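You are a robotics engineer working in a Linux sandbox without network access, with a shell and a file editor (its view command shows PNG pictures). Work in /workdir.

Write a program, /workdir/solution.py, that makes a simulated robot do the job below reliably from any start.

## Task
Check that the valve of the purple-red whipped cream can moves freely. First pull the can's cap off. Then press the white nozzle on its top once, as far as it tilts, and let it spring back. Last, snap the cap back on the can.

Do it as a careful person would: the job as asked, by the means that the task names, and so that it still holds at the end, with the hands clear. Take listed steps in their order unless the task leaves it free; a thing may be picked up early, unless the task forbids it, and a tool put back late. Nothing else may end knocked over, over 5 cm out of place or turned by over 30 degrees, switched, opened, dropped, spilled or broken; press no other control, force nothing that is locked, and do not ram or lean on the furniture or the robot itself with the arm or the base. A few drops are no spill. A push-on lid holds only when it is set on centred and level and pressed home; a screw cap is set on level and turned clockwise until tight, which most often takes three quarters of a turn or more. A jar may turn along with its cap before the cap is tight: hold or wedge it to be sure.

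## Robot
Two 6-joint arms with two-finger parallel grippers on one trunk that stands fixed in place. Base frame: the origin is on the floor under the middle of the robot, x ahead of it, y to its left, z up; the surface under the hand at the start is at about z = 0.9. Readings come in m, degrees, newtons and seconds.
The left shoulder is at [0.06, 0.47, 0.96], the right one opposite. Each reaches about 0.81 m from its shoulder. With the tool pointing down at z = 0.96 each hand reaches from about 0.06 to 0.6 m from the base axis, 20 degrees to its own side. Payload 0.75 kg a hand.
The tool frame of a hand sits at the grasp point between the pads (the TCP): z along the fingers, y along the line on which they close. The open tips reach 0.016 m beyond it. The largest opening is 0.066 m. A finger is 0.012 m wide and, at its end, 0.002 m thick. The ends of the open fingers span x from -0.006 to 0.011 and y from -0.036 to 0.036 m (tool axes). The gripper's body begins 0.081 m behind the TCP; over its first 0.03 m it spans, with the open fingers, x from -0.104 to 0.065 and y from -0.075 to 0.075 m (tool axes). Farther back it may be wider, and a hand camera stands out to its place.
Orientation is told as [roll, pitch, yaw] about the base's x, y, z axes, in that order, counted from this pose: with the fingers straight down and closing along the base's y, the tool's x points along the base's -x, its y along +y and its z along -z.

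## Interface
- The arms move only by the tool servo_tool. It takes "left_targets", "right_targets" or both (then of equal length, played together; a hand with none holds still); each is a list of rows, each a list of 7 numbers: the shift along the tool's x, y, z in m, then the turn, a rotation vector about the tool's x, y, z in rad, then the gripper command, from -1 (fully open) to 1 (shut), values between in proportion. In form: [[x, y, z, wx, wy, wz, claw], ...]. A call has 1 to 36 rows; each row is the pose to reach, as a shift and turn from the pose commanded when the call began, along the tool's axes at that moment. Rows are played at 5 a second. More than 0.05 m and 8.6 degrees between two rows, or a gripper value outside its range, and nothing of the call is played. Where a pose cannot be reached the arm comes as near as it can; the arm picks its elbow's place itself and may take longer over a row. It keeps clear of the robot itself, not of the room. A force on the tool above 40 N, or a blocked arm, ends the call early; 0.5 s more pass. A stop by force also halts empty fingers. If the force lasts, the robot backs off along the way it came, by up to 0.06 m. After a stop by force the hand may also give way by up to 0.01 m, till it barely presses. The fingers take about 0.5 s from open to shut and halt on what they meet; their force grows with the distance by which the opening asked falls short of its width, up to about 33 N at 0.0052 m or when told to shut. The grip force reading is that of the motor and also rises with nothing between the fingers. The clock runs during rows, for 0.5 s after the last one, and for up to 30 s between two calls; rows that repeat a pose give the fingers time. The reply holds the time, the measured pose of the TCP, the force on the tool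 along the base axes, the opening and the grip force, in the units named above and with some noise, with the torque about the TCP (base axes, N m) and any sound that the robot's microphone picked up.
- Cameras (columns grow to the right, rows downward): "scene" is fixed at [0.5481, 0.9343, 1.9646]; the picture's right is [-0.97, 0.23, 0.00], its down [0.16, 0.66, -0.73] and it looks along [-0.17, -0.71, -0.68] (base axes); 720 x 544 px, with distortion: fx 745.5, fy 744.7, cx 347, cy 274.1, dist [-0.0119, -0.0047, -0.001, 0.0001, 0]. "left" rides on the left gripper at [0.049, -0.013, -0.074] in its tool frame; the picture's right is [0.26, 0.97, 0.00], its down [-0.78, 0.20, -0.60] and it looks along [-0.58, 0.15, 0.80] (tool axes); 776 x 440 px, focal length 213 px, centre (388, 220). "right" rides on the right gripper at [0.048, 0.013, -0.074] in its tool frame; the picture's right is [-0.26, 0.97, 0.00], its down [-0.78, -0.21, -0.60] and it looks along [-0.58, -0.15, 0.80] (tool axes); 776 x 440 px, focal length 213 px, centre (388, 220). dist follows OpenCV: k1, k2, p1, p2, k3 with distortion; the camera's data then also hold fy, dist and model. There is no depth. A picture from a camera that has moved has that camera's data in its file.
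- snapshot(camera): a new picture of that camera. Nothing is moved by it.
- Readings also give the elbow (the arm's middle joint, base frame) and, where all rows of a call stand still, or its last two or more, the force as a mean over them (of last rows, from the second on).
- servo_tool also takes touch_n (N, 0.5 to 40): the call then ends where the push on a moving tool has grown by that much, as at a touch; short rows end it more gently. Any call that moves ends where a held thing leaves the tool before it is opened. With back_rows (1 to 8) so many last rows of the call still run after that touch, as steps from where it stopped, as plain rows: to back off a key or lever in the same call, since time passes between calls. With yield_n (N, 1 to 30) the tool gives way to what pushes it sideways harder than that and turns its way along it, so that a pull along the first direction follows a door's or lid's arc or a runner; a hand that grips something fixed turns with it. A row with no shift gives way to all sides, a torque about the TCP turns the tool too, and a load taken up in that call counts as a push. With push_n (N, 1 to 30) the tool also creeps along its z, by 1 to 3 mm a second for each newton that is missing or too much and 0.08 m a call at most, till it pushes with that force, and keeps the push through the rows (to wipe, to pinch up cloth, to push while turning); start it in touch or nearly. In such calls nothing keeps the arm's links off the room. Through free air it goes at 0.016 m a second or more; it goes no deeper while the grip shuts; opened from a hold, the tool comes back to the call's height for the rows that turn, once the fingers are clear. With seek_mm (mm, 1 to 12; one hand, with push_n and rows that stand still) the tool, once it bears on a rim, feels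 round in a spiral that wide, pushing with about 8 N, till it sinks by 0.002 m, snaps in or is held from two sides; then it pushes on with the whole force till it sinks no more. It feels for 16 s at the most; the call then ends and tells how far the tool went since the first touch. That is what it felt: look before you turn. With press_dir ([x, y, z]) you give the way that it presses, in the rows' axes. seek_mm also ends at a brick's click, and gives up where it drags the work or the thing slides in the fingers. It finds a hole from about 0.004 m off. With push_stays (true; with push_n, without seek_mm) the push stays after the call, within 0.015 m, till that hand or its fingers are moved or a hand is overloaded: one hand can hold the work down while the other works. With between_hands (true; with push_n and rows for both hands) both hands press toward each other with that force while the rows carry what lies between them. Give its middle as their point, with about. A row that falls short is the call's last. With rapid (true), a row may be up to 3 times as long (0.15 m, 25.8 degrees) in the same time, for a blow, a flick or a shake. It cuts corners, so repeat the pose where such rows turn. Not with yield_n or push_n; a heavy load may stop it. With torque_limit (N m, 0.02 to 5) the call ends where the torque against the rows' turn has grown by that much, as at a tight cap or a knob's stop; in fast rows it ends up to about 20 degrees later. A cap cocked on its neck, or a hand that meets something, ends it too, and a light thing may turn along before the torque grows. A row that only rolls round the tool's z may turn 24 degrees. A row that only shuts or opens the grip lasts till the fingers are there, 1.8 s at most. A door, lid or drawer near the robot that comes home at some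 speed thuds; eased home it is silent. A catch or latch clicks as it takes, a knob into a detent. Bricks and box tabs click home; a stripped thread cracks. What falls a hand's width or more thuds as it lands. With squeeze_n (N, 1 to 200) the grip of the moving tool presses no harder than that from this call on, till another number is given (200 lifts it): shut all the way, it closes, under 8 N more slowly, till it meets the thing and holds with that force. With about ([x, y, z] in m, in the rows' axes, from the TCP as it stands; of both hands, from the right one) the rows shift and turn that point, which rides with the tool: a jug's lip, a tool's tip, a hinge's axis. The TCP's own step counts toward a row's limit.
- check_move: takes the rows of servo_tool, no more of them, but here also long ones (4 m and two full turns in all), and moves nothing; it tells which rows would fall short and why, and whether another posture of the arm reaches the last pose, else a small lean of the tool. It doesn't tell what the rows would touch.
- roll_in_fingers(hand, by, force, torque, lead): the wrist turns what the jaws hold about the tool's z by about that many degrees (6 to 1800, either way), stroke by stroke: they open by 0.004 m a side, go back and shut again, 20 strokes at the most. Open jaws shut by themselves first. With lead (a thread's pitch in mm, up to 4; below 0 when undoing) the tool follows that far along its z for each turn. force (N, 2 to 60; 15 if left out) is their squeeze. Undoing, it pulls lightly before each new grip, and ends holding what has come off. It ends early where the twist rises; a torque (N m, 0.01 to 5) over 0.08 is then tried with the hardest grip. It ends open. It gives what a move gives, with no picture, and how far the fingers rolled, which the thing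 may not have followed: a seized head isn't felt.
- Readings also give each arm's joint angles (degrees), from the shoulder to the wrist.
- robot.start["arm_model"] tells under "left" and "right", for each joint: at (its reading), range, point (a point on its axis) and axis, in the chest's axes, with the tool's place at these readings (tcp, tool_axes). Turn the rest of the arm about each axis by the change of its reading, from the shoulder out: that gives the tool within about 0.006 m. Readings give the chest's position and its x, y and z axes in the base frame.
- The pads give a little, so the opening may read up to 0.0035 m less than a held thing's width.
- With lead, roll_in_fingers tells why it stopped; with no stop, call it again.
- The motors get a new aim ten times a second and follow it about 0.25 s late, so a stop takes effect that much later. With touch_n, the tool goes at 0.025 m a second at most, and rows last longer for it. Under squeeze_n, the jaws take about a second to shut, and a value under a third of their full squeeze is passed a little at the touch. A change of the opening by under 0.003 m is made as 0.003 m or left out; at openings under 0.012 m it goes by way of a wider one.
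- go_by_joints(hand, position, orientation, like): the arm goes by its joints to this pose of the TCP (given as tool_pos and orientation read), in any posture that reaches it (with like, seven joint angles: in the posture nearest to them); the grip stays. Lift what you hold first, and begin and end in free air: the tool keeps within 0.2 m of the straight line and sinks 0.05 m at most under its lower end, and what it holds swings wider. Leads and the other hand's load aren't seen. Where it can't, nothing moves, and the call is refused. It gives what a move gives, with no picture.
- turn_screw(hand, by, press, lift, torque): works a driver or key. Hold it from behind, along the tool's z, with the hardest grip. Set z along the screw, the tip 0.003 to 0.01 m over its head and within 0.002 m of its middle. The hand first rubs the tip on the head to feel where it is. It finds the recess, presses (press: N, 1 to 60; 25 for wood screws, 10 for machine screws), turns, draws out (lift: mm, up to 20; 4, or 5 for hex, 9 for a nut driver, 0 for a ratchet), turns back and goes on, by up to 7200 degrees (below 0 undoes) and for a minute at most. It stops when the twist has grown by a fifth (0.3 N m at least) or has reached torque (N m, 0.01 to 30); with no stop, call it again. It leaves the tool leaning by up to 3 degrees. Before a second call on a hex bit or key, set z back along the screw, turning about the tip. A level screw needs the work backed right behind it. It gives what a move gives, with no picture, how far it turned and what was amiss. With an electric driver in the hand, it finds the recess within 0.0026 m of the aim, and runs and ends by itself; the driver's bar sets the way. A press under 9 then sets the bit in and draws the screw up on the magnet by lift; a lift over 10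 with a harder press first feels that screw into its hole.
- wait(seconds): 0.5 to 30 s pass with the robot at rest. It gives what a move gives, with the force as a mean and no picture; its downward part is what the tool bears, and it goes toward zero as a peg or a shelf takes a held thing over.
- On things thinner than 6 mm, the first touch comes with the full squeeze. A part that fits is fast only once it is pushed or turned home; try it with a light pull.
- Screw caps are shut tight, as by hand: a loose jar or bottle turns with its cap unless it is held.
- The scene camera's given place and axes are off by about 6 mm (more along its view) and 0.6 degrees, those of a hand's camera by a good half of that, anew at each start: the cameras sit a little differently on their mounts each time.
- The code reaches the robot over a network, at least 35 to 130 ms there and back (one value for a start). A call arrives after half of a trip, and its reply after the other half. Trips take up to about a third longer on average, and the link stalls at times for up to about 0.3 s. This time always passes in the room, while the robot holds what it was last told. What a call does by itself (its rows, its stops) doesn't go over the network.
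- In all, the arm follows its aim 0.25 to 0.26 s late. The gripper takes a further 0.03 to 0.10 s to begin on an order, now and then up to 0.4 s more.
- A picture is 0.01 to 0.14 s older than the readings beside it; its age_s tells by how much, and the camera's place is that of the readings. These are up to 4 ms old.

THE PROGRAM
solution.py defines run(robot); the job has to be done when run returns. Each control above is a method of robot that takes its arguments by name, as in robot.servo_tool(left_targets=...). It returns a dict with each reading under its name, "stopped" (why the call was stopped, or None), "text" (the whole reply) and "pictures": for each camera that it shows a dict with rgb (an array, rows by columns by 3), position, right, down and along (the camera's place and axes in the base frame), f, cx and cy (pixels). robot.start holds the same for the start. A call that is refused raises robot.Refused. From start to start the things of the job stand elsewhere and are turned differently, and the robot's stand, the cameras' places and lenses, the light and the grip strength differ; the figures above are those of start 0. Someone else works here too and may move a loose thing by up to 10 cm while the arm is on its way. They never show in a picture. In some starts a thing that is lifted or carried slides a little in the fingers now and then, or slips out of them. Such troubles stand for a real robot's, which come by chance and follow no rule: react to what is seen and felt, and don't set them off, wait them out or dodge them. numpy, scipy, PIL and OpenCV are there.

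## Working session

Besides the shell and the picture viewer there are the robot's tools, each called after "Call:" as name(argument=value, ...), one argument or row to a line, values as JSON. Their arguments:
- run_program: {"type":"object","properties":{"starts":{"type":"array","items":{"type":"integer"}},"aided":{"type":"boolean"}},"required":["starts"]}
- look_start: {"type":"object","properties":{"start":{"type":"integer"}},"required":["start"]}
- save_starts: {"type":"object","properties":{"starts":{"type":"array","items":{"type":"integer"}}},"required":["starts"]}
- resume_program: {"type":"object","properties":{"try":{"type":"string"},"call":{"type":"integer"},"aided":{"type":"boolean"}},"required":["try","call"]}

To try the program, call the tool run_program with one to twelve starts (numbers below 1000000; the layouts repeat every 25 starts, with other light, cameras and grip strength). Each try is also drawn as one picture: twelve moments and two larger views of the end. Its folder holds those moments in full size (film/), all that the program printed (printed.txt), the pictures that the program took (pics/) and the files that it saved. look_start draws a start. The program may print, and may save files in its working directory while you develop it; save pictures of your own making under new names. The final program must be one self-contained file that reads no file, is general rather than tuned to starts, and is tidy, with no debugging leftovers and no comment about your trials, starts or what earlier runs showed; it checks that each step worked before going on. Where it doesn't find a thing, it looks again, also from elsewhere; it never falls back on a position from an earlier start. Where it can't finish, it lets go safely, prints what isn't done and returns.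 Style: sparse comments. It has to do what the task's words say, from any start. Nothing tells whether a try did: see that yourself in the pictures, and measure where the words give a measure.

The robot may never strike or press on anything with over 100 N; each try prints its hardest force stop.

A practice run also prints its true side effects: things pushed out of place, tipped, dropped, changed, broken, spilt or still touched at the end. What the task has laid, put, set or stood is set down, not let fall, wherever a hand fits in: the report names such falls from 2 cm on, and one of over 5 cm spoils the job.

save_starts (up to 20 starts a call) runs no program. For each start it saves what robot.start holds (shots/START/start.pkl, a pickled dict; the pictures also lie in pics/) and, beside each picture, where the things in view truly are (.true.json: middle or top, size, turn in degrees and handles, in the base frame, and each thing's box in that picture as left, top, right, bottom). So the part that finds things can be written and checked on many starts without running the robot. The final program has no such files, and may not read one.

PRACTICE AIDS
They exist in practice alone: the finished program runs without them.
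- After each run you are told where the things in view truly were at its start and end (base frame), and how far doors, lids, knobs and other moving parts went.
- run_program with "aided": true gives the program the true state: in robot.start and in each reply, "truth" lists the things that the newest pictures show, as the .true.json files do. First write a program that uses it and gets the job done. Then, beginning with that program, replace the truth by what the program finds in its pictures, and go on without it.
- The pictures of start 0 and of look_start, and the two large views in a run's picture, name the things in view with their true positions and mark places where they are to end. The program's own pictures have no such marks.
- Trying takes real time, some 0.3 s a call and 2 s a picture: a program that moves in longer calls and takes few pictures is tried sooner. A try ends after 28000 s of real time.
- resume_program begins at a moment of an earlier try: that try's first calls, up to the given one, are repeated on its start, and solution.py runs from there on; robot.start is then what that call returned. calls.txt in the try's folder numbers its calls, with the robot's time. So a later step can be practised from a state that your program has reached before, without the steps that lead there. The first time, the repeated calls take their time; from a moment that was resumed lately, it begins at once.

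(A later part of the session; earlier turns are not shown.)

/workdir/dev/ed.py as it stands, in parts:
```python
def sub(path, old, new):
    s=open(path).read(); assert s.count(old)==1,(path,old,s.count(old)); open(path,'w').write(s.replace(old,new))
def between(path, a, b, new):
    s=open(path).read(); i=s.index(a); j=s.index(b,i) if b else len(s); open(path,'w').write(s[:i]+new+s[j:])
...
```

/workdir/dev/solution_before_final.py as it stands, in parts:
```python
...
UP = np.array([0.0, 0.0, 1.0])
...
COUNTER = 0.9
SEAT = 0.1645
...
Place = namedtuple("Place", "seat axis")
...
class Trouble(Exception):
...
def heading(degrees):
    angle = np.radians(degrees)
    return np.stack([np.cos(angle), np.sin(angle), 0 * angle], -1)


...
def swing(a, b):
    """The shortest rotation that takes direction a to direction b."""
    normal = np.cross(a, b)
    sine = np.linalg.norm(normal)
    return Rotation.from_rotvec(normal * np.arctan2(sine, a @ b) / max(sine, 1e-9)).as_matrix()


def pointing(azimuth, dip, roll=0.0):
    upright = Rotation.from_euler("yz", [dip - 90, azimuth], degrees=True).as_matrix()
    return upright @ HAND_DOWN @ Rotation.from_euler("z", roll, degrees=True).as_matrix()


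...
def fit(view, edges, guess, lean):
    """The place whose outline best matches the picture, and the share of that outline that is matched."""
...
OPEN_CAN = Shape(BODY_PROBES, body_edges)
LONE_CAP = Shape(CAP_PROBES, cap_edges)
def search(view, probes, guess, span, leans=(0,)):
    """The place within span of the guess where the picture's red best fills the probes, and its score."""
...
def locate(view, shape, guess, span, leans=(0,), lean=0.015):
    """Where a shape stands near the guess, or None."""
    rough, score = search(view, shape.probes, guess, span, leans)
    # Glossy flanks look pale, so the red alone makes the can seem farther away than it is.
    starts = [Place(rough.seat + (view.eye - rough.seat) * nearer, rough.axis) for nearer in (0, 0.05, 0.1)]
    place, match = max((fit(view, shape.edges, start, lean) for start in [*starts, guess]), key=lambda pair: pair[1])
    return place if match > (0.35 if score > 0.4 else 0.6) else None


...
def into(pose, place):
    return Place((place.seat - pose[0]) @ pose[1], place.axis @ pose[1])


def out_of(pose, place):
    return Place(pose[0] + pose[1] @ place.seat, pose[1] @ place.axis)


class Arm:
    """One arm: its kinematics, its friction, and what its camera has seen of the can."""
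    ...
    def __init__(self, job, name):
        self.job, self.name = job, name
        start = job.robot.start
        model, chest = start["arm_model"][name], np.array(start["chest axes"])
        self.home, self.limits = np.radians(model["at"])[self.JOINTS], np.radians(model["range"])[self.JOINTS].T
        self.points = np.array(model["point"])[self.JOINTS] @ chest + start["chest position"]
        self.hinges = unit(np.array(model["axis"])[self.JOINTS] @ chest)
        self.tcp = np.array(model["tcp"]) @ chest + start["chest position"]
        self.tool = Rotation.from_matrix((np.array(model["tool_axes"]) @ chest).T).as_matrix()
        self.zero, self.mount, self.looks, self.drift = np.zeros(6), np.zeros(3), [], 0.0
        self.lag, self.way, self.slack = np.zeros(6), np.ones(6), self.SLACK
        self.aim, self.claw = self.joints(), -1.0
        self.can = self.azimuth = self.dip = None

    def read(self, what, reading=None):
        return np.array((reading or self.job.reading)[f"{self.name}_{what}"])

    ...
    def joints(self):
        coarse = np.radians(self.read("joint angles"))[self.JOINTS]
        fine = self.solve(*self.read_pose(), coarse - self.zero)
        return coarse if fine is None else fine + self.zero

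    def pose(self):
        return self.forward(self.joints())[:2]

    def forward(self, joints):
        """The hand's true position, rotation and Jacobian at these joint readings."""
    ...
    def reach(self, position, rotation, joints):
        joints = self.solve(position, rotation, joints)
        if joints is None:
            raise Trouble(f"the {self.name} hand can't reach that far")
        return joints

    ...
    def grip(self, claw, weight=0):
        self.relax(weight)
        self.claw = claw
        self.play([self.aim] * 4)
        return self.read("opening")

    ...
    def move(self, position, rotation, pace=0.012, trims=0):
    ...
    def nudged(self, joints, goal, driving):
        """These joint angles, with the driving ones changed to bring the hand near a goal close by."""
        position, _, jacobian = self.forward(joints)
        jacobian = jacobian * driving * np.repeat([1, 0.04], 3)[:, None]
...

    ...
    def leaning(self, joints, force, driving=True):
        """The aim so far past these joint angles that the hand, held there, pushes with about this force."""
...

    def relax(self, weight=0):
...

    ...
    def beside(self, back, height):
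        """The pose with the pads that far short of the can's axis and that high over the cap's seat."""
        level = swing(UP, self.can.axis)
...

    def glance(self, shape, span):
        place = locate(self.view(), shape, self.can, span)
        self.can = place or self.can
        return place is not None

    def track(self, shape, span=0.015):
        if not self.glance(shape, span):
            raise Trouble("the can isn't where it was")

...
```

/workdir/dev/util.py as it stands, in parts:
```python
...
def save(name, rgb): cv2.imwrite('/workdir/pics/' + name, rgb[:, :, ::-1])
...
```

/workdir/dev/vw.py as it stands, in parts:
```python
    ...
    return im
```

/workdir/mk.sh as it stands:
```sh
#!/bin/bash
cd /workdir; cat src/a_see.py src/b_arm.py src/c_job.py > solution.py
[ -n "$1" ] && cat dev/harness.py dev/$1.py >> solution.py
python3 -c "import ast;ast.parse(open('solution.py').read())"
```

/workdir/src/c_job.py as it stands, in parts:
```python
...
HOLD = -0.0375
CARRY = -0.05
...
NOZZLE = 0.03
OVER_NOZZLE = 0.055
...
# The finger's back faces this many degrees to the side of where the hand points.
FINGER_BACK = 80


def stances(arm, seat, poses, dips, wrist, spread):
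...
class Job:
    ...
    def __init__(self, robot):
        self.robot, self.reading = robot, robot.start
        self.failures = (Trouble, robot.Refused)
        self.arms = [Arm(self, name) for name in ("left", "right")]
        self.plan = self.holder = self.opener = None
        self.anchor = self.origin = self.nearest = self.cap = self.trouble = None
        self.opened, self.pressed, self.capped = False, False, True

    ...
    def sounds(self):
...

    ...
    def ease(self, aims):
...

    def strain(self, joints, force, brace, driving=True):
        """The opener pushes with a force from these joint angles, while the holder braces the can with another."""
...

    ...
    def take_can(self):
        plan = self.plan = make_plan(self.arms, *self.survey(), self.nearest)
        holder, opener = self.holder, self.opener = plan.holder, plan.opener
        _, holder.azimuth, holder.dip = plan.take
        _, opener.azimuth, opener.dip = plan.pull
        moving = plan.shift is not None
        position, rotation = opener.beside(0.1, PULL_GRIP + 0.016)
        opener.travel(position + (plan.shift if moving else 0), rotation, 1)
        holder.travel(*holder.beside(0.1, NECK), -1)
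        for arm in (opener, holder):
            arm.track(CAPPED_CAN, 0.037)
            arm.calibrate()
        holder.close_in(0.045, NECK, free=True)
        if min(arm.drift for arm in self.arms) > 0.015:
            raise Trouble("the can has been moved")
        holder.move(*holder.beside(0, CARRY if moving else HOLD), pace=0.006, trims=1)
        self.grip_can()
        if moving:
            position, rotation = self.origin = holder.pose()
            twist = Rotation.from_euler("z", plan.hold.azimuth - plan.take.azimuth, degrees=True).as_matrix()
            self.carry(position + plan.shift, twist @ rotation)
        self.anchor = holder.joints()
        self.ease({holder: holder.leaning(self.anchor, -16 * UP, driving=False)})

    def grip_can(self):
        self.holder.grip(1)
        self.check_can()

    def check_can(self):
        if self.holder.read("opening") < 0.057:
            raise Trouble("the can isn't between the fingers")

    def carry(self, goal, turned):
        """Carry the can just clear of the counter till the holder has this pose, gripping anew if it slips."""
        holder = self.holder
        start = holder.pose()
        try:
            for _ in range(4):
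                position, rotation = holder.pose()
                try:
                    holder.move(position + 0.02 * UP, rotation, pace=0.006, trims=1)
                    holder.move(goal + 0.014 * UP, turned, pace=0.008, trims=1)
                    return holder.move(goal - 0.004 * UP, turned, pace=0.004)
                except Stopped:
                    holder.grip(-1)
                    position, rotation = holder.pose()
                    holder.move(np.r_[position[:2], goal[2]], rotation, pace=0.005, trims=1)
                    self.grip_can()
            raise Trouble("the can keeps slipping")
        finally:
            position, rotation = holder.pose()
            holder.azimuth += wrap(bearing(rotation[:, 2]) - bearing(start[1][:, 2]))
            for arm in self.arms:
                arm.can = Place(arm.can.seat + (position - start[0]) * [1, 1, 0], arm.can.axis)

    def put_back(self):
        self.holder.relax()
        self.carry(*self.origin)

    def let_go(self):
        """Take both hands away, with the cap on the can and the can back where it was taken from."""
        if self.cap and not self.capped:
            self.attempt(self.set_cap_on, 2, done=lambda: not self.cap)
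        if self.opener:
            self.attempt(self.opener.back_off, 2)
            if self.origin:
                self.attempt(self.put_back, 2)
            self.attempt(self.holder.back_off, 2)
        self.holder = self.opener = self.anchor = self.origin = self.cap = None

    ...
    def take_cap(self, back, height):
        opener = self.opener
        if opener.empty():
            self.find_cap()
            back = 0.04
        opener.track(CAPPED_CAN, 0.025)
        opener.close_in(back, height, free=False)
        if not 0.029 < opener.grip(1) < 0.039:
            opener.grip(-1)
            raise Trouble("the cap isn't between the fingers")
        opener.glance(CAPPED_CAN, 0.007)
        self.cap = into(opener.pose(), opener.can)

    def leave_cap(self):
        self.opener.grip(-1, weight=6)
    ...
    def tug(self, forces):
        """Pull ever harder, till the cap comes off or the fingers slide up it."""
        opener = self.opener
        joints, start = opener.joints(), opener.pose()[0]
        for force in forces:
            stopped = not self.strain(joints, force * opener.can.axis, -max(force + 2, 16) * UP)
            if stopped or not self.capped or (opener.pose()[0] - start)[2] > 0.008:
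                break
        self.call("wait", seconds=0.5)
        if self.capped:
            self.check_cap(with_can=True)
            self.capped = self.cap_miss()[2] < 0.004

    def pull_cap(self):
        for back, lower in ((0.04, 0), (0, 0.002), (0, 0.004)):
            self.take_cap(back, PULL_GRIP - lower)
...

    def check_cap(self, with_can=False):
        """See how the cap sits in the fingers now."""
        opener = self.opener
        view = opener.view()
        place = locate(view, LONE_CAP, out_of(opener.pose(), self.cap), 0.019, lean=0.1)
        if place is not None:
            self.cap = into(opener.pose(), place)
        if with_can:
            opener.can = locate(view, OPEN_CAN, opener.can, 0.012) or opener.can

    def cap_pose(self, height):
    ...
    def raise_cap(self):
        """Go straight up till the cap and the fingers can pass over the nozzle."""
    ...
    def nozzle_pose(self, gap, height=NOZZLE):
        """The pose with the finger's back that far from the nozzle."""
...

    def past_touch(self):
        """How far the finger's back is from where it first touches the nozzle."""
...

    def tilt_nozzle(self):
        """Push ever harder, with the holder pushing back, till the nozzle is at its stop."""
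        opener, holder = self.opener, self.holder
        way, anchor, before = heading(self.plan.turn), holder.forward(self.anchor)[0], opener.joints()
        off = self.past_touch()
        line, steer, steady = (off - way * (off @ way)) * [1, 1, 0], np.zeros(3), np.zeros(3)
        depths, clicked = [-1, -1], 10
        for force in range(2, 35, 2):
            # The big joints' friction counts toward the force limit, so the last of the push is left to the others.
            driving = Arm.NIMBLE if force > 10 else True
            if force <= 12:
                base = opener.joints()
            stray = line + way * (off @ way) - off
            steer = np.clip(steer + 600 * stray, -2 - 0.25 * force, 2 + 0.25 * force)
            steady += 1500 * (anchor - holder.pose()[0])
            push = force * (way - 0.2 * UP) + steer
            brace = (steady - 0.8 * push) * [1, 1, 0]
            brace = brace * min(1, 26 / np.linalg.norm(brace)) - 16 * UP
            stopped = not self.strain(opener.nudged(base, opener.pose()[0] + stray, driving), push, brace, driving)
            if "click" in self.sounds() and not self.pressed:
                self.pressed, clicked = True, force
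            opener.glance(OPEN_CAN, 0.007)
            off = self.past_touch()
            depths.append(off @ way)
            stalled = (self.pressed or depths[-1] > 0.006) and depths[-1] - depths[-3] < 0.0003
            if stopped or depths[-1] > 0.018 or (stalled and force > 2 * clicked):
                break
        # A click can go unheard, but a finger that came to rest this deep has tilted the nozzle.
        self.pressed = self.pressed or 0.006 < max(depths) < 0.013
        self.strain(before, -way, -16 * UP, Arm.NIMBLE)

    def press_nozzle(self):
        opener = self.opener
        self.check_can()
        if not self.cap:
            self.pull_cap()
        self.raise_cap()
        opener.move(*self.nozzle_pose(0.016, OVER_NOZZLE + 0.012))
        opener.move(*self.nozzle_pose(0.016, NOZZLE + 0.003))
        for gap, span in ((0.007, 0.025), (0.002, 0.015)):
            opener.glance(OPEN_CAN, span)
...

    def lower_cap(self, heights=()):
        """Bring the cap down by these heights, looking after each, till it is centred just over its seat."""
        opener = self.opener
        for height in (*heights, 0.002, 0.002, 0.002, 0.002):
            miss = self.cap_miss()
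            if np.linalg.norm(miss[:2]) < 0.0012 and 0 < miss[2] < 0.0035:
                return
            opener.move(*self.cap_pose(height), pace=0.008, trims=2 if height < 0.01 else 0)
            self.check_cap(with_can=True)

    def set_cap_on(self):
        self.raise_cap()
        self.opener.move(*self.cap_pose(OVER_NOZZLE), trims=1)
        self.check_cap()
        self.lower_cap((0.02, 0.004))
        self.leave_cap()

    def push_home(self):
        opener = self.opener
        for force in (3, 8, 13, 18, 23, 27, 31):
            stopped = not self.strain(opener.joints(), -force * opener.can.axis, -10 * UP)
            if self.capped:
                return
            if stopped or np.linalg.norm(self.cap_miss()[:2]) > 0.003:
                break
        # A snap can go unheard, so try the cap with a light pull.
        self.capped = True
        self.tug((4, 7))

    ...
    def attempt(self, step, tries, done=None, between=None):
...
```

```bash
cd /workdir && grep -n "loc body\|PUSH" runs/041_start55/log.txt | sed 's/  */ /g' | cut -c1-150 | sed -n 1,40p; grep "tilt_nozzle snap" runs/041_start55/log.txt | head -12 | tr '\n' ' '; ls runs/041_start55/pics | grep png | tr '\n' ' '; cat dev/lc.py | head -50
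```

```text
73: loc body [17 35 71 71 93] seat=[ 411.3 74.1 1066. ] lean=[0.2 0.6] moved=[ 1.4 0.2 -0.7]
78: loc body [22 89 89 89 89] seat=[ 411.1 74.3 1066.4] lean=[0.1 0.5] moved=[-0.2 0.2 0.4]
83: loc body [16 16 53 18 82] seat=[ 411.3 74.1 1066.3] lean=[0.2 0.4] moved=[ 0.2 -0.2 -0.1]
84: PUSH 2 [1.1 1.3 0.9] [ 0.4 -0. -0. -0.5 -0. 0.5] [-1.6 3. 10.5] [-0.1 -1.2 0.4]
87: loc body [16 16 49 17 77] seat=[ 411.3 73.9 1066.3] lean=[0.2 0.3] moved=[ 0. -0.3 -0. ]
88: PUSH 4 [2.4 1.2 1.1] [ 0.5 0. -0.1 -1.1 -0.1 1. ] [-3.6 7.3 10.5] [-0.1 -1.1 0.4]
91: loc body [16 70 50 19 71] seat=[ 411. 73.9 1066.7] lean=[0.2 0.3] moved=[-0.3 0. 0.5]
92: PUSH 6 [2.8 0.7 0.7] [ 0.7 0.1 -0.2 -1.9 0. 1.9] [-1.9 10.6 12.9] [-0. -0.9 0.4]
95: loc body [14 17 47 19 67] seat=[ 411. 73.5 1066.8] lean=[0.1 0.3] moved=[-0. -0.4 0.1]
96: PUSH 8 [4. 0.4 0.8] [ 0.9 0.1 -0.2 -2.8 -0.1 2.6] [-3. 11. 12.7] [ 0.1 -0.8 0.4]
99: loc body [13 61 60 16 60] seat=[ 410.9 73.7 1066.7] lean=[0.1 0.3] moved=[-0.1 0.2 -0.1]
100: PUSH 10 [4.7 0.2 1.1] [ 1.1 0.2 -0.2 -3.5 -0.1 3.3] [-0.7 14.8 13.8] [ 0.1 -0.8 0.4]
103: loc body [12 61 61 18 61] seat=[ 410.3 73. 1066.9] lean=[-0. 0.4] moved=[-0.5 -0.7 0.3]
104: PUSH 12 [ 5.5 -0.1 0.6] [ 1.1 0.2 -0.3 -3.4 0.1 3.1] [-5.1 15.5 16.4] [ 0.6 -0.3 0.2]
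107: loc body [12 59 59 20 59] None
108: PUSH 14 [7. 0.5 0.7] [ 1.4 0.2 -0.3 -4.2 0.1 3.7] [-4.9 16. 16.3] [ 0.9 -0.1 0.2]
111: loc body [12 59 18 20 59] None
112: PUSH 16 [8.7 0.9 0.8] [ 1.5 0.3 -0.4 -3.9 0.1 3.3] [-7.3 17.5 13.9] [1.2 0.4 0.2]
115: loc body [12 58 39 16 58] None
116: PUSH 18 [8.9 1. 1. ] [ 1.6 0.3 -0.4 -4.5 0. 3.9] [-8.4 20.3 12.3] [1.2 0.4 0.2]
119: loc body [13 57 18 15 58] None
120: PUSH 20 [9.5 1.4 1.1] [ 1.6 0.2 -0.3 -4. 0. 3.6] [-11.3 19.5 12.5] [1.2 0.5 0.2]
123: loc body [12 57 57 57 57] None
124: PUSH 22 [10.9 1.4 1. ] [ 1.7 0.3 -0.3 -3.8 -0.2 3.4] [-14.5 23.5 13.1] [0.9 0.3 0.3]
127: loc body [12 58 58 58 58] None
128: PUSH 24 [10.7 1.1 1.1] [ 1.7 0.3 -0.3 -4.2 -0.3 4.3] [-13. 17.7 12.7] [0.8 0.2 0.3]
131: loc body [11 56 56 19 56] None
132: PUSH 26 [11.4 1.4 1.2] [ 1.6 0.3 -0.2 -3.5 -0.5 3.4] [-11.8 19.1 17. ] [0.8 0.2 0.3]
135: loc body [13 41 16 13 56] None
136: PUSH 28 [11.5 1.3 1.3] [ 1.7 0.3 -0.3 -3.6 -0.4 3.7] [-13.3 19.2 16.6] [0.7 0.1 0.3]
139: loc body [13 57 57 54 57] None
140: PUSH 30 [11.6 0.9 1.4] [ 1.6 0.3 -0.2 -3.6 -0.8 3.9] [-13.1 18.7 17.1] [ 0.4 -0.3 0.3]
145: loc body [20 36 65 63 85] seat=[ 408.7 74.4 1066.7] lean=[-0.7 0.8] moved=[-1.6 1.4 -0.2]
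161: loc body [47 92 92 92 92] seat=[ 407.9 74.2 1067.5] lean=[-0.3 1.1] moved=[-0.8 -0.2 0.7]
170: loc body [67 92 92 92 92] seat=[ 407.8 73.8 1067.3] lean=[0. 1.4] moved=[-0.1 -0.4 -0.2]
188: loc body [64 84 84 84 84] seat=[ 407.4 73.7 1067.5] lean=[-0.5 0.6] moved=[ 0.1 0.4 -0.4]
000_left.png 000_right.png 000_scene.png 001_scene.png 004_left.png 005_right.png 007_scene.png 010_right.png 011_left.png 014_left.png 018_left.png 022_left.png 028_right.png 031_right.png 033_right.png 037_right.png 043_right.png 046_right.png 050_right.png 053_right.png 056_right.png 058_right.png 060_right.png 062_right.png 065_right.png 067_right.png 069_right.png 071_right.png 074_right.png 076_right.png 078_right.png 080_right.png 083_right.png 085_right.png 089_right.png 091_right.png 093_right.png 096_right.png 100_right.png 105_right.png 107_right.png 111_right.png 112_right.png """overlay a logged locate: lc.py RUN N [N...]; left the guess, right the result"""
import sys; sys.path[:0]=['dev','.']
from vw import *
def views(run):
    L=spy(run); out=[]
    for n,eye,name,guess,a,k,p in pickle.load(open(f'/workdir/runs/{run}/locs.pkl','rb')):
        out.append((n,eye,name,Place(*guess),a,k,p and Place(*p),L))
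    return out
if __name__=='__main__':
    ims=[]; L=spy(sys.argv[1])
    for n,eye,name,guess,a,k,p in pickle.load(open(f'/workdir/runs/{sys.argv[1]}/locs.pkl','rb')):
        if str(n) in sys.argv[2:]:
            v=View(list(L[n]['pictures'].values())[0]); v.eye,v.axes=eye
            ims+=[over(v,globals()[name],Place(*q),z=3) for q in (guess,p) if q]
    save('lc.png',grid(ims,2))
```

```bash
cd /workdir && python3 - <<'EOF'
from PIL import Image, ImageDraw
names=['053','060','069','085']
W,H=776,300
im=Image.new('RGB',(W*2,H*2))
for i,n in enumerate(names):
    a=Image.open(f'runs/041_start55/pics/{n}_right.png').convert('RGB').crop((0,0,776,300))
    ImageDraw.Draw(a).text((3,3),n,fill=(255,255,0))
    im.paste(a,((i%2)*W,(i//2)*H))
im.save('dev/m55.png')
EOF
grep PLAN runs/041_start55/log.txt; cat dev/vw.py
```

```text
     PLAN turn=123 holder=left cost=0.8 side=1 shift=False askew=-7 [  0.  -49.1   0. ] [  0.  -49.1   0. ] [ 0.3 57.7 34. ] [ 0.3 49.7 28. ]
import sys; sys.path[:0]=['dev','.']
from util import load,grid,save,pickle,glob
import importlib; from solution import *
def spy(run): return pickle.load(open(f'/workdir/runs/{run}/spy.pkl','rb'))
def over(v,edges,place,z=2,pad=30,reach=3,gamma=0.7):
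    P,T,N=(np.vstack(a) for a in zip(*edges(v.eye,place))); uv,n=v.across(P,T,N); off,ok=edge_offsets(v,uv,n,reach)
    lo=np.maximum(uv.min(0)-pad,0).astype(int); hi=np.minimum(uv.max(0)+pad,v.size).astype(int)
    im=cv2.resize((255*(v.rgb[lo[1]:hi[1],lo[0]:hi[0]]/255)**gamma).astype(np.uint8),None,fx=z,fy=z,interpolation=cv2.INTER_CUBIC)
    for p,nn,o,k in zip(uv,n,off,ok):
        cv2.circle(im,tuple(((p-lo)*z).astype(int)),1,(0,255,0) if k else (0,120,255),-1)
        if k: cv2.line(im,tuple(((p-lo)*z).astype(int)),tuple(((p+nn*o-lo)*z).astype(int)),(255,255,0),1)
    return im
```

View /workdir/dev/m55.png

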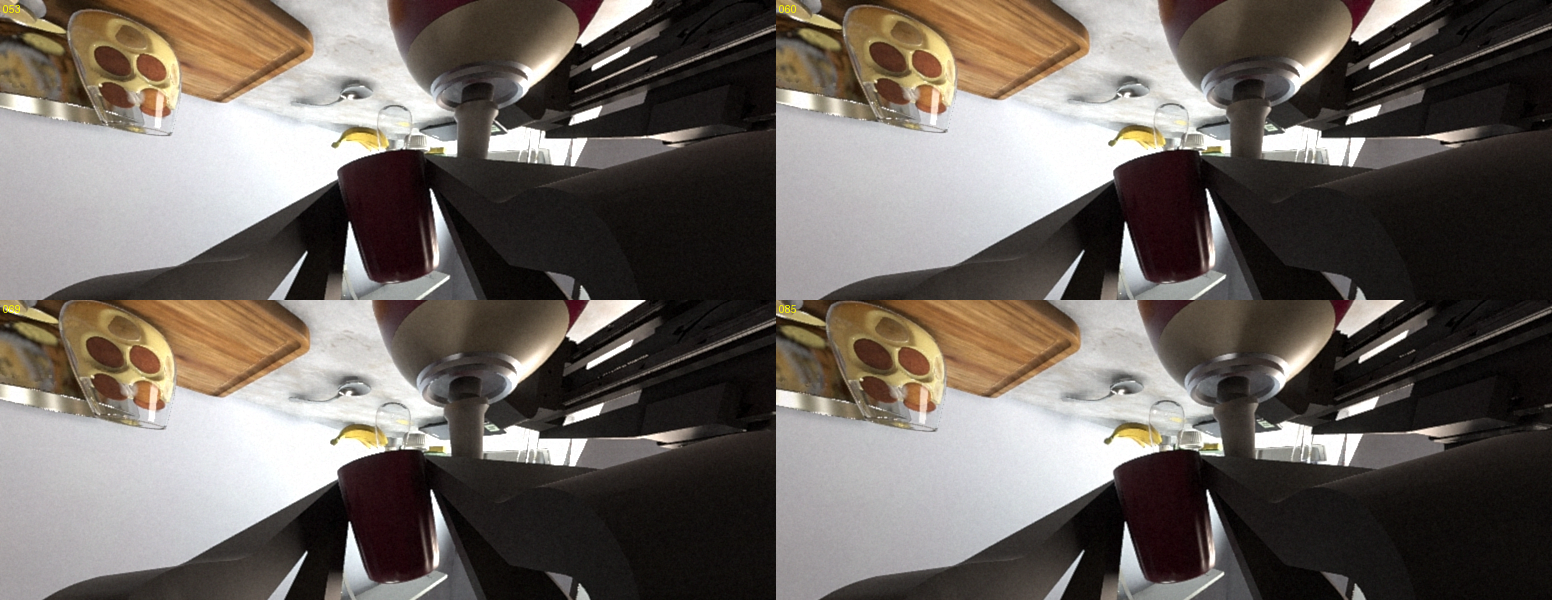

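```bash
cd /workdir && python3 - <<'EOF'
import re,glob,numpy as np
vec=lambda s: np.array([float(x) for x in s.split()])
for d in sorted(glob.glob('runs/041*')+glob.glob('runs/045*')):
    out=[]
    for l in open(d+'/log.txt'):
        if 'tilt_nozzle' in l and ' F=' in l: F=vec(re.search(r'F=\[([^]]*)\]',l).group(1)); st='stopped' in l and l[l.index('stopped'):][:90].strip()
        if 'PUSH' in l:
            a=re.findall(r'\[([^]]*)\]',l); H=vec(a[2]); f=int(l.split()[1])
            if f>=12 and f%4==0 or st: out.append(f"{f}: o{np.linalg.norm(F):.0f} h{np.linalg.norm(H[:2]):.0f},{H[2]:.0f} d{np.linalg.norm(vec(a[3])[:2]):.1f}"+(f' {st}' if st else ''))
    print(d[-7:],' | '.join(out))
import collections
c=collections.Counter()
for f in glob.glob('runs/03[3-9]*/log.txt')+glob.glob('runs/04*/log.txt'):
    for l in open(f):
        m=re.match(r'\s+loc (\w+) \[([^]]*)\] None',l)
        if m:
            v=vec(m.group(2)); 
            if v[1:].max()>=42: c[(f.split('/')[1],m.group(1),int(v[1:].max())//5*5)]+=1
print(sorted(c.items()))
EOF
```

```text
start49 12: o13 h14,15 d1.4 | 16: o26 h18,11 d1.4
start50 12: o14 h11,16 d0.8 | 16: o17 h17,16 d0.3 | 20: o18 h20,13 d0.8
start51 12: o8 h9,13 d0.3 | 16: o17 h14,13 d0.3 | 20: o16 h19,13 d0.9 | 24: o22 h23,11 d0.7 | 28: o27 h25,12 d0.7 | 32: o29 h23,16 d0.5
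start52 12: o15 h17,14 d0.4 | 16: o13 h20,13 d1.0 | 20: o22 h20,13 d0.9 | 24: o21 h21,14 d0.8
start53 12: o19 h14,12 d0.3 | 16: o21 h18,13 d0.1 | 20: o20 h18,16 d0.2 | 24: o24 h20,14 d0.3 | 28: o27 h21,13 d0.2 | 30: o12 h2,-0 d0.6 stopped in row 3 (left hand): the force on the tool passed its limit at 40 N (the readings
start54 12: o8 h6,13 d0.3 | 16: o32 h12,12 d0.6 | 20: o24 h20,13 d0.6
start55 12: o15 h16,16 d0.7 | 16: o16 h19,14 d1.3 | 20: o24 h23,12 d1.3 | 24: o25 h22,13 d0.8 | 28: o31 h23,17 d0.7
start56 12: o12 h12,15 d0.8 | 16: o18 h17,16 d1.3 | 20: o21 h24,16 d1.3
start57 12: o9 h6,15 d0.6 | 16: o12 h10,15 d0.9 | 20: o19 h18,16 d1.0
start58 12: o25 h14,16 d0.2 | 16: o14 h17,14 d0.3 | 20: o20 h18,15 d0.3 | 24: o20 h22,16 d0.3
start59 12: o15 h17,14 d0.9 | 16: o16 h22,15 d1.2
start60 12: o11 h10,15 d0.3 | 16: o19 h19,16 d1.0 | 20: o21 h15,17 d0.9
start67 12: o10 h16,14 d0.8 | 16: o18 h26,12 d0.9 | 20: o21 h35,13 d0.8 | 24: o7 h13,13 d22.8
[(('035_start42', 'can', 55), 1), (('041_start53', 'can', 40), 1), (('041_start55', 'body', 55), 9), (('043_start53', 'can', 40), 1), (('045_start67', 'body', 45), 1)]
```

```bash
cd /workdir && mkdir -p dev/src_v6 && cp src/*.py dev/src_v6/ && cat dev/ed.py && python3 - <<'EOF'
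exec(open('/workdir/dev/ed.py').read())
sub(A,"match > (0.35 if score > 0.4 else 0.6)","match > (0.35 if score > 0.4 else 0.52)")

# carrying and regripping
sub(C,'''        holder.move(*holder.beside(0, CARRY if moving else HOLD), pace=0.006, trims=1)
        self.grip_can()
        if moving:
            position, rotation = self.origin = holder.pose()
            twist = Rotation.from_euler("z", plan.hold.azimuth - plan.take.azimuth, degrees=True).as_matrix()
            self.carry(position + plan.shift, twist @ rotation)
        self.anchor = holder.joints()
        self.ease({holder: holder.leaning(self.anchor, -16 * UP, driving=False)})

    def grip_can(self):
        self.holder.grip(1)
        self.check_can()
''','''        holder.move(*holder.beside(0, CARRY if moving else HOLD), pace=0.006, trims=1)
        self.grip_can()
        if moving:
            position, rotation = self.origin = holder.pose()
            twist = Rotation.from_euler("z", plan.hold.azimuth - plan.take.azimuth, degrees=True).as_matrix()
            self.carry(position + plan.shift, twist @ rotation)
            self.regrip(position[2] + HOLD - CARRY)
        self.hold_down()

    def grip_can(self):
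        self.holder.grip(1)
        self.check_can()

    def regrip(self, height, rotation=None):
        """Let the can stand free, and take it again with the hand at this height."""
        holder = self.holder
        holder.grip(-1)
        position, turned = holder.pose()
        holder.move(np.r_[position[:2], height], turned if rotation is None else rotation, pace=0.005, trims=1)
        self.grip_can()

    def hold_down(self):
        self.anchor = self.holder.joints()
        self.ease({self.holder: self.holder.leaning(self.anchor, -16 * UP, driving=False)})
''')
sub(C,'''                except Stopped:
                    holder.grip(-1)
                    position, rotation = holder.pose()
                    holder.move(np.r_[position[:2], goal[2]], rotation, pace=0.005, trims=1)
                    self.grip_can()
''','''                except Stopped:
                    self.regrip(goal[2])
''')
sub(C,'''        self.holder.relax()
        self.carry(*self.origin)
''','''        self.regrip(self.origin[0][2])
        self.carry(*self.origin)
''')
sub(C,'''            self.attempt(self.set_cap_on, 2, done=lambda: not self.cap)
        if self.opener:''','''            self.attempt(self.set_cap_on, 2, done=lambda: not self.cap)
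        if self.cap and not self.capped:
            self.attempt(self.set_cap_aside, 2)
        if self.opener:''')

# looking at cap and can
sub(C,'''    def check_cap(self, with_can=False):
        """See how the cap sits in the fingers now."""
        opener = self.opener
        view = opener.view()
        place = locate(view, LONE_CAP, out_of(opener.pose(), self.cap), 0.019, lean=0.1)
        if place is not None:
            self.cap = into(opener.pose(), place)
        if with_can:
            opener.can = locate(view, OPEN_CAN, opener.can, 0.012) or opener.can
''','''    def check_cap(self, with_can=False):
        """See how the cap sits in the fingers now, and where the can is under it."""
        opener = self.opener
        picture = self.picture(opener.name)
        place = locate(opener.view(picture), LONE_CAP, out_of(opener.pose(), self.cap), 0.019, lean=0.1)
        if place is not None:
            self.cap = into(opener.pose(), place)
        if with_can:
            opener.track(OPEN_CAN, 0.015, picture)
''')
sub(B,'''    def glance(self, shape, span):
        place = locate(self.view(), shape, self.can, span)''','''    def glance(self, shape, span, picture=None):
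        place = locate(self.view(picture), shape, self.can, span)''')
sub(B,'''    def track(self, shape, span=0.015):
        if not self.glance(shape, span):''','''    def track(self, shape, span=0.015, picture=None):
        if not self.glance(shape, span, picture):''')

# the press
between(C,'''    def tilt_nozzle(self):''','''    def lower_cap(self''','''    def tilt_nozzle(self):
        """Push ever harder, with the holder pushing back, till the nozzle is at its stop or the can gives way."""
        opener, holder = self.opener, self.holder
        way, anchor, before = heading(self.plan.turn), holder.forward(self.anchor)[0], opener.joints()
        off, axis = self.past_touch(), opener.can.axis
        line, steer, steady = (off - way * (off @ way)) * [1, 1, 0], np.zeros(3), np.zeros(3)
        depths, clicked = [-1, -1], 10
        for force in range(2, 35, 2):
            # The big joints' friction counts toward the force limit, so the last of the push is left to the others.
            driving = Arm.NIMBLE if force > 10 else True
            if force <= 12:
                base = opener.joints()
            stray = line + way * (off @ way) - off
            steer = np.clip(steer + 600 * stray, -2 - 0.25 * force, 2 + 0.25 * force)
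            steady += 1500 * (anchor - holder.pose()[0])
            push = force * (way - 0.2 * UP) + steer
            brace = (steady - 0.8 * push) * [1, 1, 0]
            brace = brace * min(1, 21 / np.linalg.norm(brace)) - np.clip(8 + 0.8 * force, 16, 24) * UP
            stopped = not self.strain(opener.nudged(base, opener.pose()[0] + stray, driving), push, brace, driving)
            if "click" in self.sounds() and not self.pressed:
                self.pressed, clicked = True, force
            opener.glance(OPEN_CAN, 0.007)
            off = self.past_touch()
            depths.append(off @ way)
            stalled = (self.pressed or depths[-1] > 0.006) and depths[-1] - depths[-3] < 0.0003
            giving = depths[-1] > 0.013 or (opener.can.axis - axis) @ way > 0.024
            if stopped or giving or (stalled and force > 2 * clicked):
                break
        # A click can go unheard, but a finger that came to rest this deep has tilted the nozzle.
        self.pressed = self.pressed or 0.006 < max(depths) < 0.013
        self.strain(before, -way, -16 * UP, Arm.NIMBLE)

    def press_nozzle(self):
        opener = self.opener
        self.check_can()
        if not self.cap:
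            self.pull_cap()
        self.raise_cap()
        opener.move(*self.nozzle_pose(0.016, OVER_NOZZLE + 0.012))
        opener.move(*self.nozzle_pose(0.016, NOZZLE + 0.003))
        for gap, span in ((0.007, 0.025), (0.002, 0.015)):
            opener.glance(OPEN_CAN, span)
            opener.move(*self.nozzle_pose(gap), trims=1)
        self.tilt_nozzle()
        opener.move(*self.nozzle_pose(0.012))
        if not opener.glance(OPEN_CAN, 0.015) or np.linalg.norm(opener.can.axis - self.upright) > 0.045:
            self.stand_can_up()
        if not self.pressed:
            raise Trouble("the nozzle doesn't give")

    def find_can(self):
        """Look at the open can from farther off, since it may have swung round between the holder's fingertips."""
        opener, can = self.opener, self.opener.can
        pivot, hinge = can.seat + HOLD * can.axis, self.holder.pose()[1][:, 1]
        swings = Rotation.from_rotvec(np.outer(np.radians(np.arange(-40, 41, 2.5)), hinge)).as_matrix()
        for back in (0.08, 0.12):
            opener.move(*opener.beside(back, OVER_NOZZLE))
            view = opener.view()
            fits = (fit(view, body_edges, Place(pivot + s @ (can.seat - pivot), s @ can.axis), 0.05) for s in swings)
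            place, match = max(fits, key=lambda pair: pair[1])
            if match > 0.55:
                return place
        raise Trouble("the can isn't where it was")

    def stand_can_up(self):
        """Turn the can about its foot till it stands upright, and hold it down again."""
        opener, holder = self.opener, self.holder
        self.raise_cap()
        height, level = holder.forward(self.anchor)[0][2], holder.forward(self.anchor)[1]
        for _ in range(4):
            can = self.find_can()
            if np.linalg.norm(can.axis - self.upright) < 0.035:
                opener.can = can
                return
            holder.relax()
            (position, rotation), righting = holder.pose(), swing(can.axis, self.upright)
            foot = position - (SEAT + HOLD) * can.axis
            shift = np.r_[foot[:2], height] - position
            holder.move(position + shift, righting @ rotation, pace=0.006)
            self.regrip(height, level)
            self.hold_down()
            holder.can = Place(holder.can.seat + shift * [1, 1, 0], holder.can.axis)
            opener.can = Place(can.seat + (SEAT * (self.upright - can.axis)) * [1, 1, 0], self.upright)
        raise Trouble("the can doesn't stand upright")

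''')
sub(C,'''    def push_home(self):''','''    def set_cap_aside(self):
        """Put the cap down on the counter, short of the can."""
        opener = self.opener
        self.raise_cap()
        opener.move(*opener.beside(0.11, OVER_NOZZLE))
        position, rotation = opener.pose()[0], pointing(opener.azimuth, 65)
        opener.move(position, rotation)
        opener.move(np.r_[position[:2], COUNTER + 0.025], rotation, pace=0.008)
        self.leave_cap()

    def push_home(self):''')
sub(C,"self.anchor = self.origin = self.nearest = self.cap = self.trouble = None","self.anchor = self.origin = self.nearest = self.upright = self.cap = self.trouble = None")
sub(C,'''        self.cap = into(opener.pose(), opener.can)

    def leave_cap''','''        self.cap, self.upright = into(opener.pose(), opener.can), opener.can.axis

    def leave_cap''')
EOF
./mk.sh x1 && cat dev/x4.py
```

```text
def sub(path, old, new):
    s=open(path).read(); assert s.count(old)==1,(path,old,s.count(old)); open(path,'w').write(s.replace(old,new))
def between(path, a, b, new):
    s=open(path).read(); i=s.index(a); j=s.index(b,i) if b else len(s); open(path,'w').write(s[:i]+new+s[j:])
A='/workdir/src/a_see.py'; B='/workdir/src/b_arm.py'; C='/workdir/src/c_job.py'
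run0 = run
def body(robot):
    case = None
    for name, c in (l.split() for l in open('/workdir/dev/cases.txt')):
        o = pickle.load(open(f'/workdir/runs/{name}/spy.pkl', 'rb'))[0]
        if np.allclose(o['left_tool_pos'] + o['right_tool_pos'], list(robot.start['left_tool_pos']) + list(robot.start['right_tool_pos']), atol=3e-4): case = c
    print('   NOTE CASE', case)
    survey0, press0, lower0 = Job.survey, Job.press_nozzle, Job.lower_cap; left = [1]
    def survey(s):
        seat, turn = survey0(s)
        if case in ('far', 'near') and left:
            left.pop(); d = np.array([0.03, 0.075, 0]) if case == 'far' else np.array([-0.02, -0.02, 0])
            for a in s.arms:
                a.can = Place(a.can.seat + d, a.can.axis)
                j, seen = a.looks[-1]; a.looks[-1] = j, into(a.pose(), a.can); a.looks.pop(); a.calibrate()
            seat = seat + d
        return seat, turn
    def slip(s):
        left.pop(); cap, s.cap = s.cap, None; o = s.opener
        o.grip(-1); p, R = o.pose(); o.move(p + 0.05 * UP, R); o.grip(1); s.cap = cap
    def press(s):
        if case == 'early' and left:
            s.opener.move(*s.cap_pose(0.008)); slip(s)
        if case == 'floor' and left:
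            s.raise_cap(); p, R = s.opener.pose(); s.opener.move(p - 0.06 * heading(s.opener.azimuth), R); slip(s)
        press0(s)
    def lower(s, heights=()):
        if case == 'late' and left:
            s.opener.move(*s.cap_pose(0.015)); slip(s)
        lower0(s, heights)
    Job.survey, Job.press_nozzle, Job.lower_cap = survey, press, lower
    run0(robot)
def run(robot): dev_run(robot, body)
```

```bash
cd /workdir && python3 - <<'EOF'
exec(open('/workdir/dev/ed.py').read())
sub(B,'''        self.can = place or self.can
        return place is not None
''','''        self.can, self.seen = place or self.can, place is not None
''')
sub(B,'''    def track(self, shape, span=0.015, picture=None):
        if not self.glance(shape, span, picture):''','''    def track(self, shape, span=0.015):
        self.glance(shape, span)
        if not self.seen:''')
sub(B,"self.can = self.azimuth = self.dip = None","self.can = self.seen = self.azimuth = self.dip = None")
sub(C,"opener.track(OPEN_CAN, 0.015, picture)","opener.glance(OPEN_CAN, 0.015, picture)")
sub(C,"self.anchor = self.origin = self.nearest = self.upright = self.cap = self.trouble = None","self.anchor = self.origin = self.nearest = self.cap = self.trouble = None")
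sub(C,"self.cap, self.upright = into(opener.pose(), opener.can), opener.can.axis","self.cap = into(opener.pose(), opener.can)")
sub(C,'''    def regrip(self, height, rotation=None):
        """Let the can stand free, and take it again with the hand at this height."""
        holder = self.holder
        holder.grip(-1)
        position, turned = holder.pose()
        holder.move(np.r_[position[:2], height], turned if rotation is None else rotation, pace=0.005, trims=1)
''','''    def regrip(self, height, over=None):
        """Let the can stand free, and take it again with the hand at this height."""
        holder = self.holder
        holder.grip(-1)
        position, rotation = over or holder.pose()
        holder.move(np.r_[position[:2], height], rotation, pace=0.005, trims=1)
''')
between(C,'''        if not opener.glance(OPEN_CAN, 0.015) or np.linalg''','''    def lower_cap(self''','''        opener.glance(OPEN_CAN, 0.015)
        if not self.pressed:
            raise Trouble("the nozzle doesn't give")

    def find_can(self):
        """Look at the open can from farther off, where it shows even if it leans far over."""
        opener = self.opener
        self.raise_cap()
        upright = opener.can = Place(opener.can.seat, UP)
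        for back in (0.08, 0.12):
            opener.move(*opener.beside(back, OVER_NOZZLE))
            place = locate(opener.view(), OPEN_CAN, upright, (0.06, 0.06, 0.025), range(-36, 37, 6), lean=0.1)
            opener.can, opener.seen = place or upright, place is not None
            if opener.seen:
                return
        raise Trouble("the can isn't where it was")

    def stand_can_up(self):
        """A can that has swung round between the holder's fingertips is led back over its foot and taken anew."""
        opener, holder = self.opener, self.holder
        if opener.seen and opener.can.axis[2] > UPRIGHT:
            return
        for _ in range(3):
            self.find_can()
            if opener.can.axis[2] > UPRIGHT:
                return
            anchor, rotation, _ = holder.forward(self.anchor)
            self.origin = self.origin or (anchor + (CARRY - HOLD) * UP, rotation)
            foot = holder.pose()[0] - (SEAT + HOLD) * opener.can.axis
            over = np.r_[foot[:2], anchor[2]], rotation
            self.ease({holder: holder.leaning(holder.reach(*over, self.anchor), -20 * UP, driving=False)})
            self.regrip(anchor[2], over)
            self.hold_down()
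            for arm in self.arms:
                arm.can = Place(arm.can.seat + SEAT * (UP - arm.can.axis), UP)
        raise Trouble("the can doesn't stand upright")

''')
sub(C,'''            self.pull_cap()
        self.raise_cap()
        opener.move(*self.nozzle_pose(0.016, OVER''','''            self.pull_cap()
        self.stand_can_up()
        self.raise_cap()
        opener.move(*self.nozzle_pose(0.016, OVER''')
sub(C,'''    def set_cap_on(self):
        self.raise_cap()
''','''    def set_cap_on(self):
        self.stand_can_up()
        self.raise_cap()
''')
sub(C,'''            self.check_cap(with_can=True)

    def set_cap_on''','''            self.check_cap(with_can=True)
            if height < 0.01 and not opener.seen:
                raise Trouble("the can isn't under the cap")

    def set_cap_on''')
sub(C,"FINGER_BACK = 80\n","FINGER_BACK = 80\nUPRIGHT = np.cos(np.radians(3.5))\n")
EOF
grep -n "glance(" src/*.py; python3 - <<'EOF'
import glob,re,collections
c=collections.Counter()
for f in glob.glob('/workdir/runs/035*/log.txt')+glob.glob('/workdir/runs/041*/log.txt'):
    who=''
    for l in open(f):
        if l.startswith('#'): who=l.split()[1]
        m=re.match(r'\s+loc (\w+) \[([^]]*)\] None',l)
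        if m: c[(f.split('/')[3],who,m.group(1))]+=1
print(c)
EOF
```

```text
src/b_arm.py:210:    def glance(self, shape, span, picture=None):
src/b_arm.py:215:        self.glance(shape, span)
src/c_job.py:266:        opener.glance(CAPPED_CAN, 0.007)
src/c_job.py:304:            opener.glance(OPEN_CAN, 0.015, picture)
src/c_job.py:363:            opener.glance(OPEN_CAN, 0.007)
src/c_job.py:384:            opener.glance(OPEN_CAN, span)
src/c_job.py:388:        opener.glance(OPEN_CAN, 0.015)
Counter({('041_start55', 'tilt_nozzle/glance', 'body'): 9, ('035_start42', 'take_can/survey', 'can'): 1, ('035_start48', 'take_can/survey', 'can'): 1, ('035_start39', 'take_can/survey', 'can'): 1, ('041_start51', 'take_can/survey', 'can'): 1, ('041_start53', 'take_can/survey', 'can'): 1})
```

```bash
cd /workdir && python3 - <<'EOF'
exec(open('/workdir/dev/ed.py').read())
sub(C,'''            for arm in self.arms:
                arm.can = Place(arm.can.seat + SEAT * (UP - arm.can.axis), UP)
''','''            holder.can = Place(holder.can.seat + over[0] - anchor, UP)
            opener.can = Place(opener.can.seat + SEAT * (UP - opener.can.axis), UP)
''')
EOF
./mk.sh x1; grep -l "shift=\[" runs/03[3-5]*/log.txt runs/041*/log.txt | tr '\n' ' '
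```

```text
runs/035_start42/log.txt 
```

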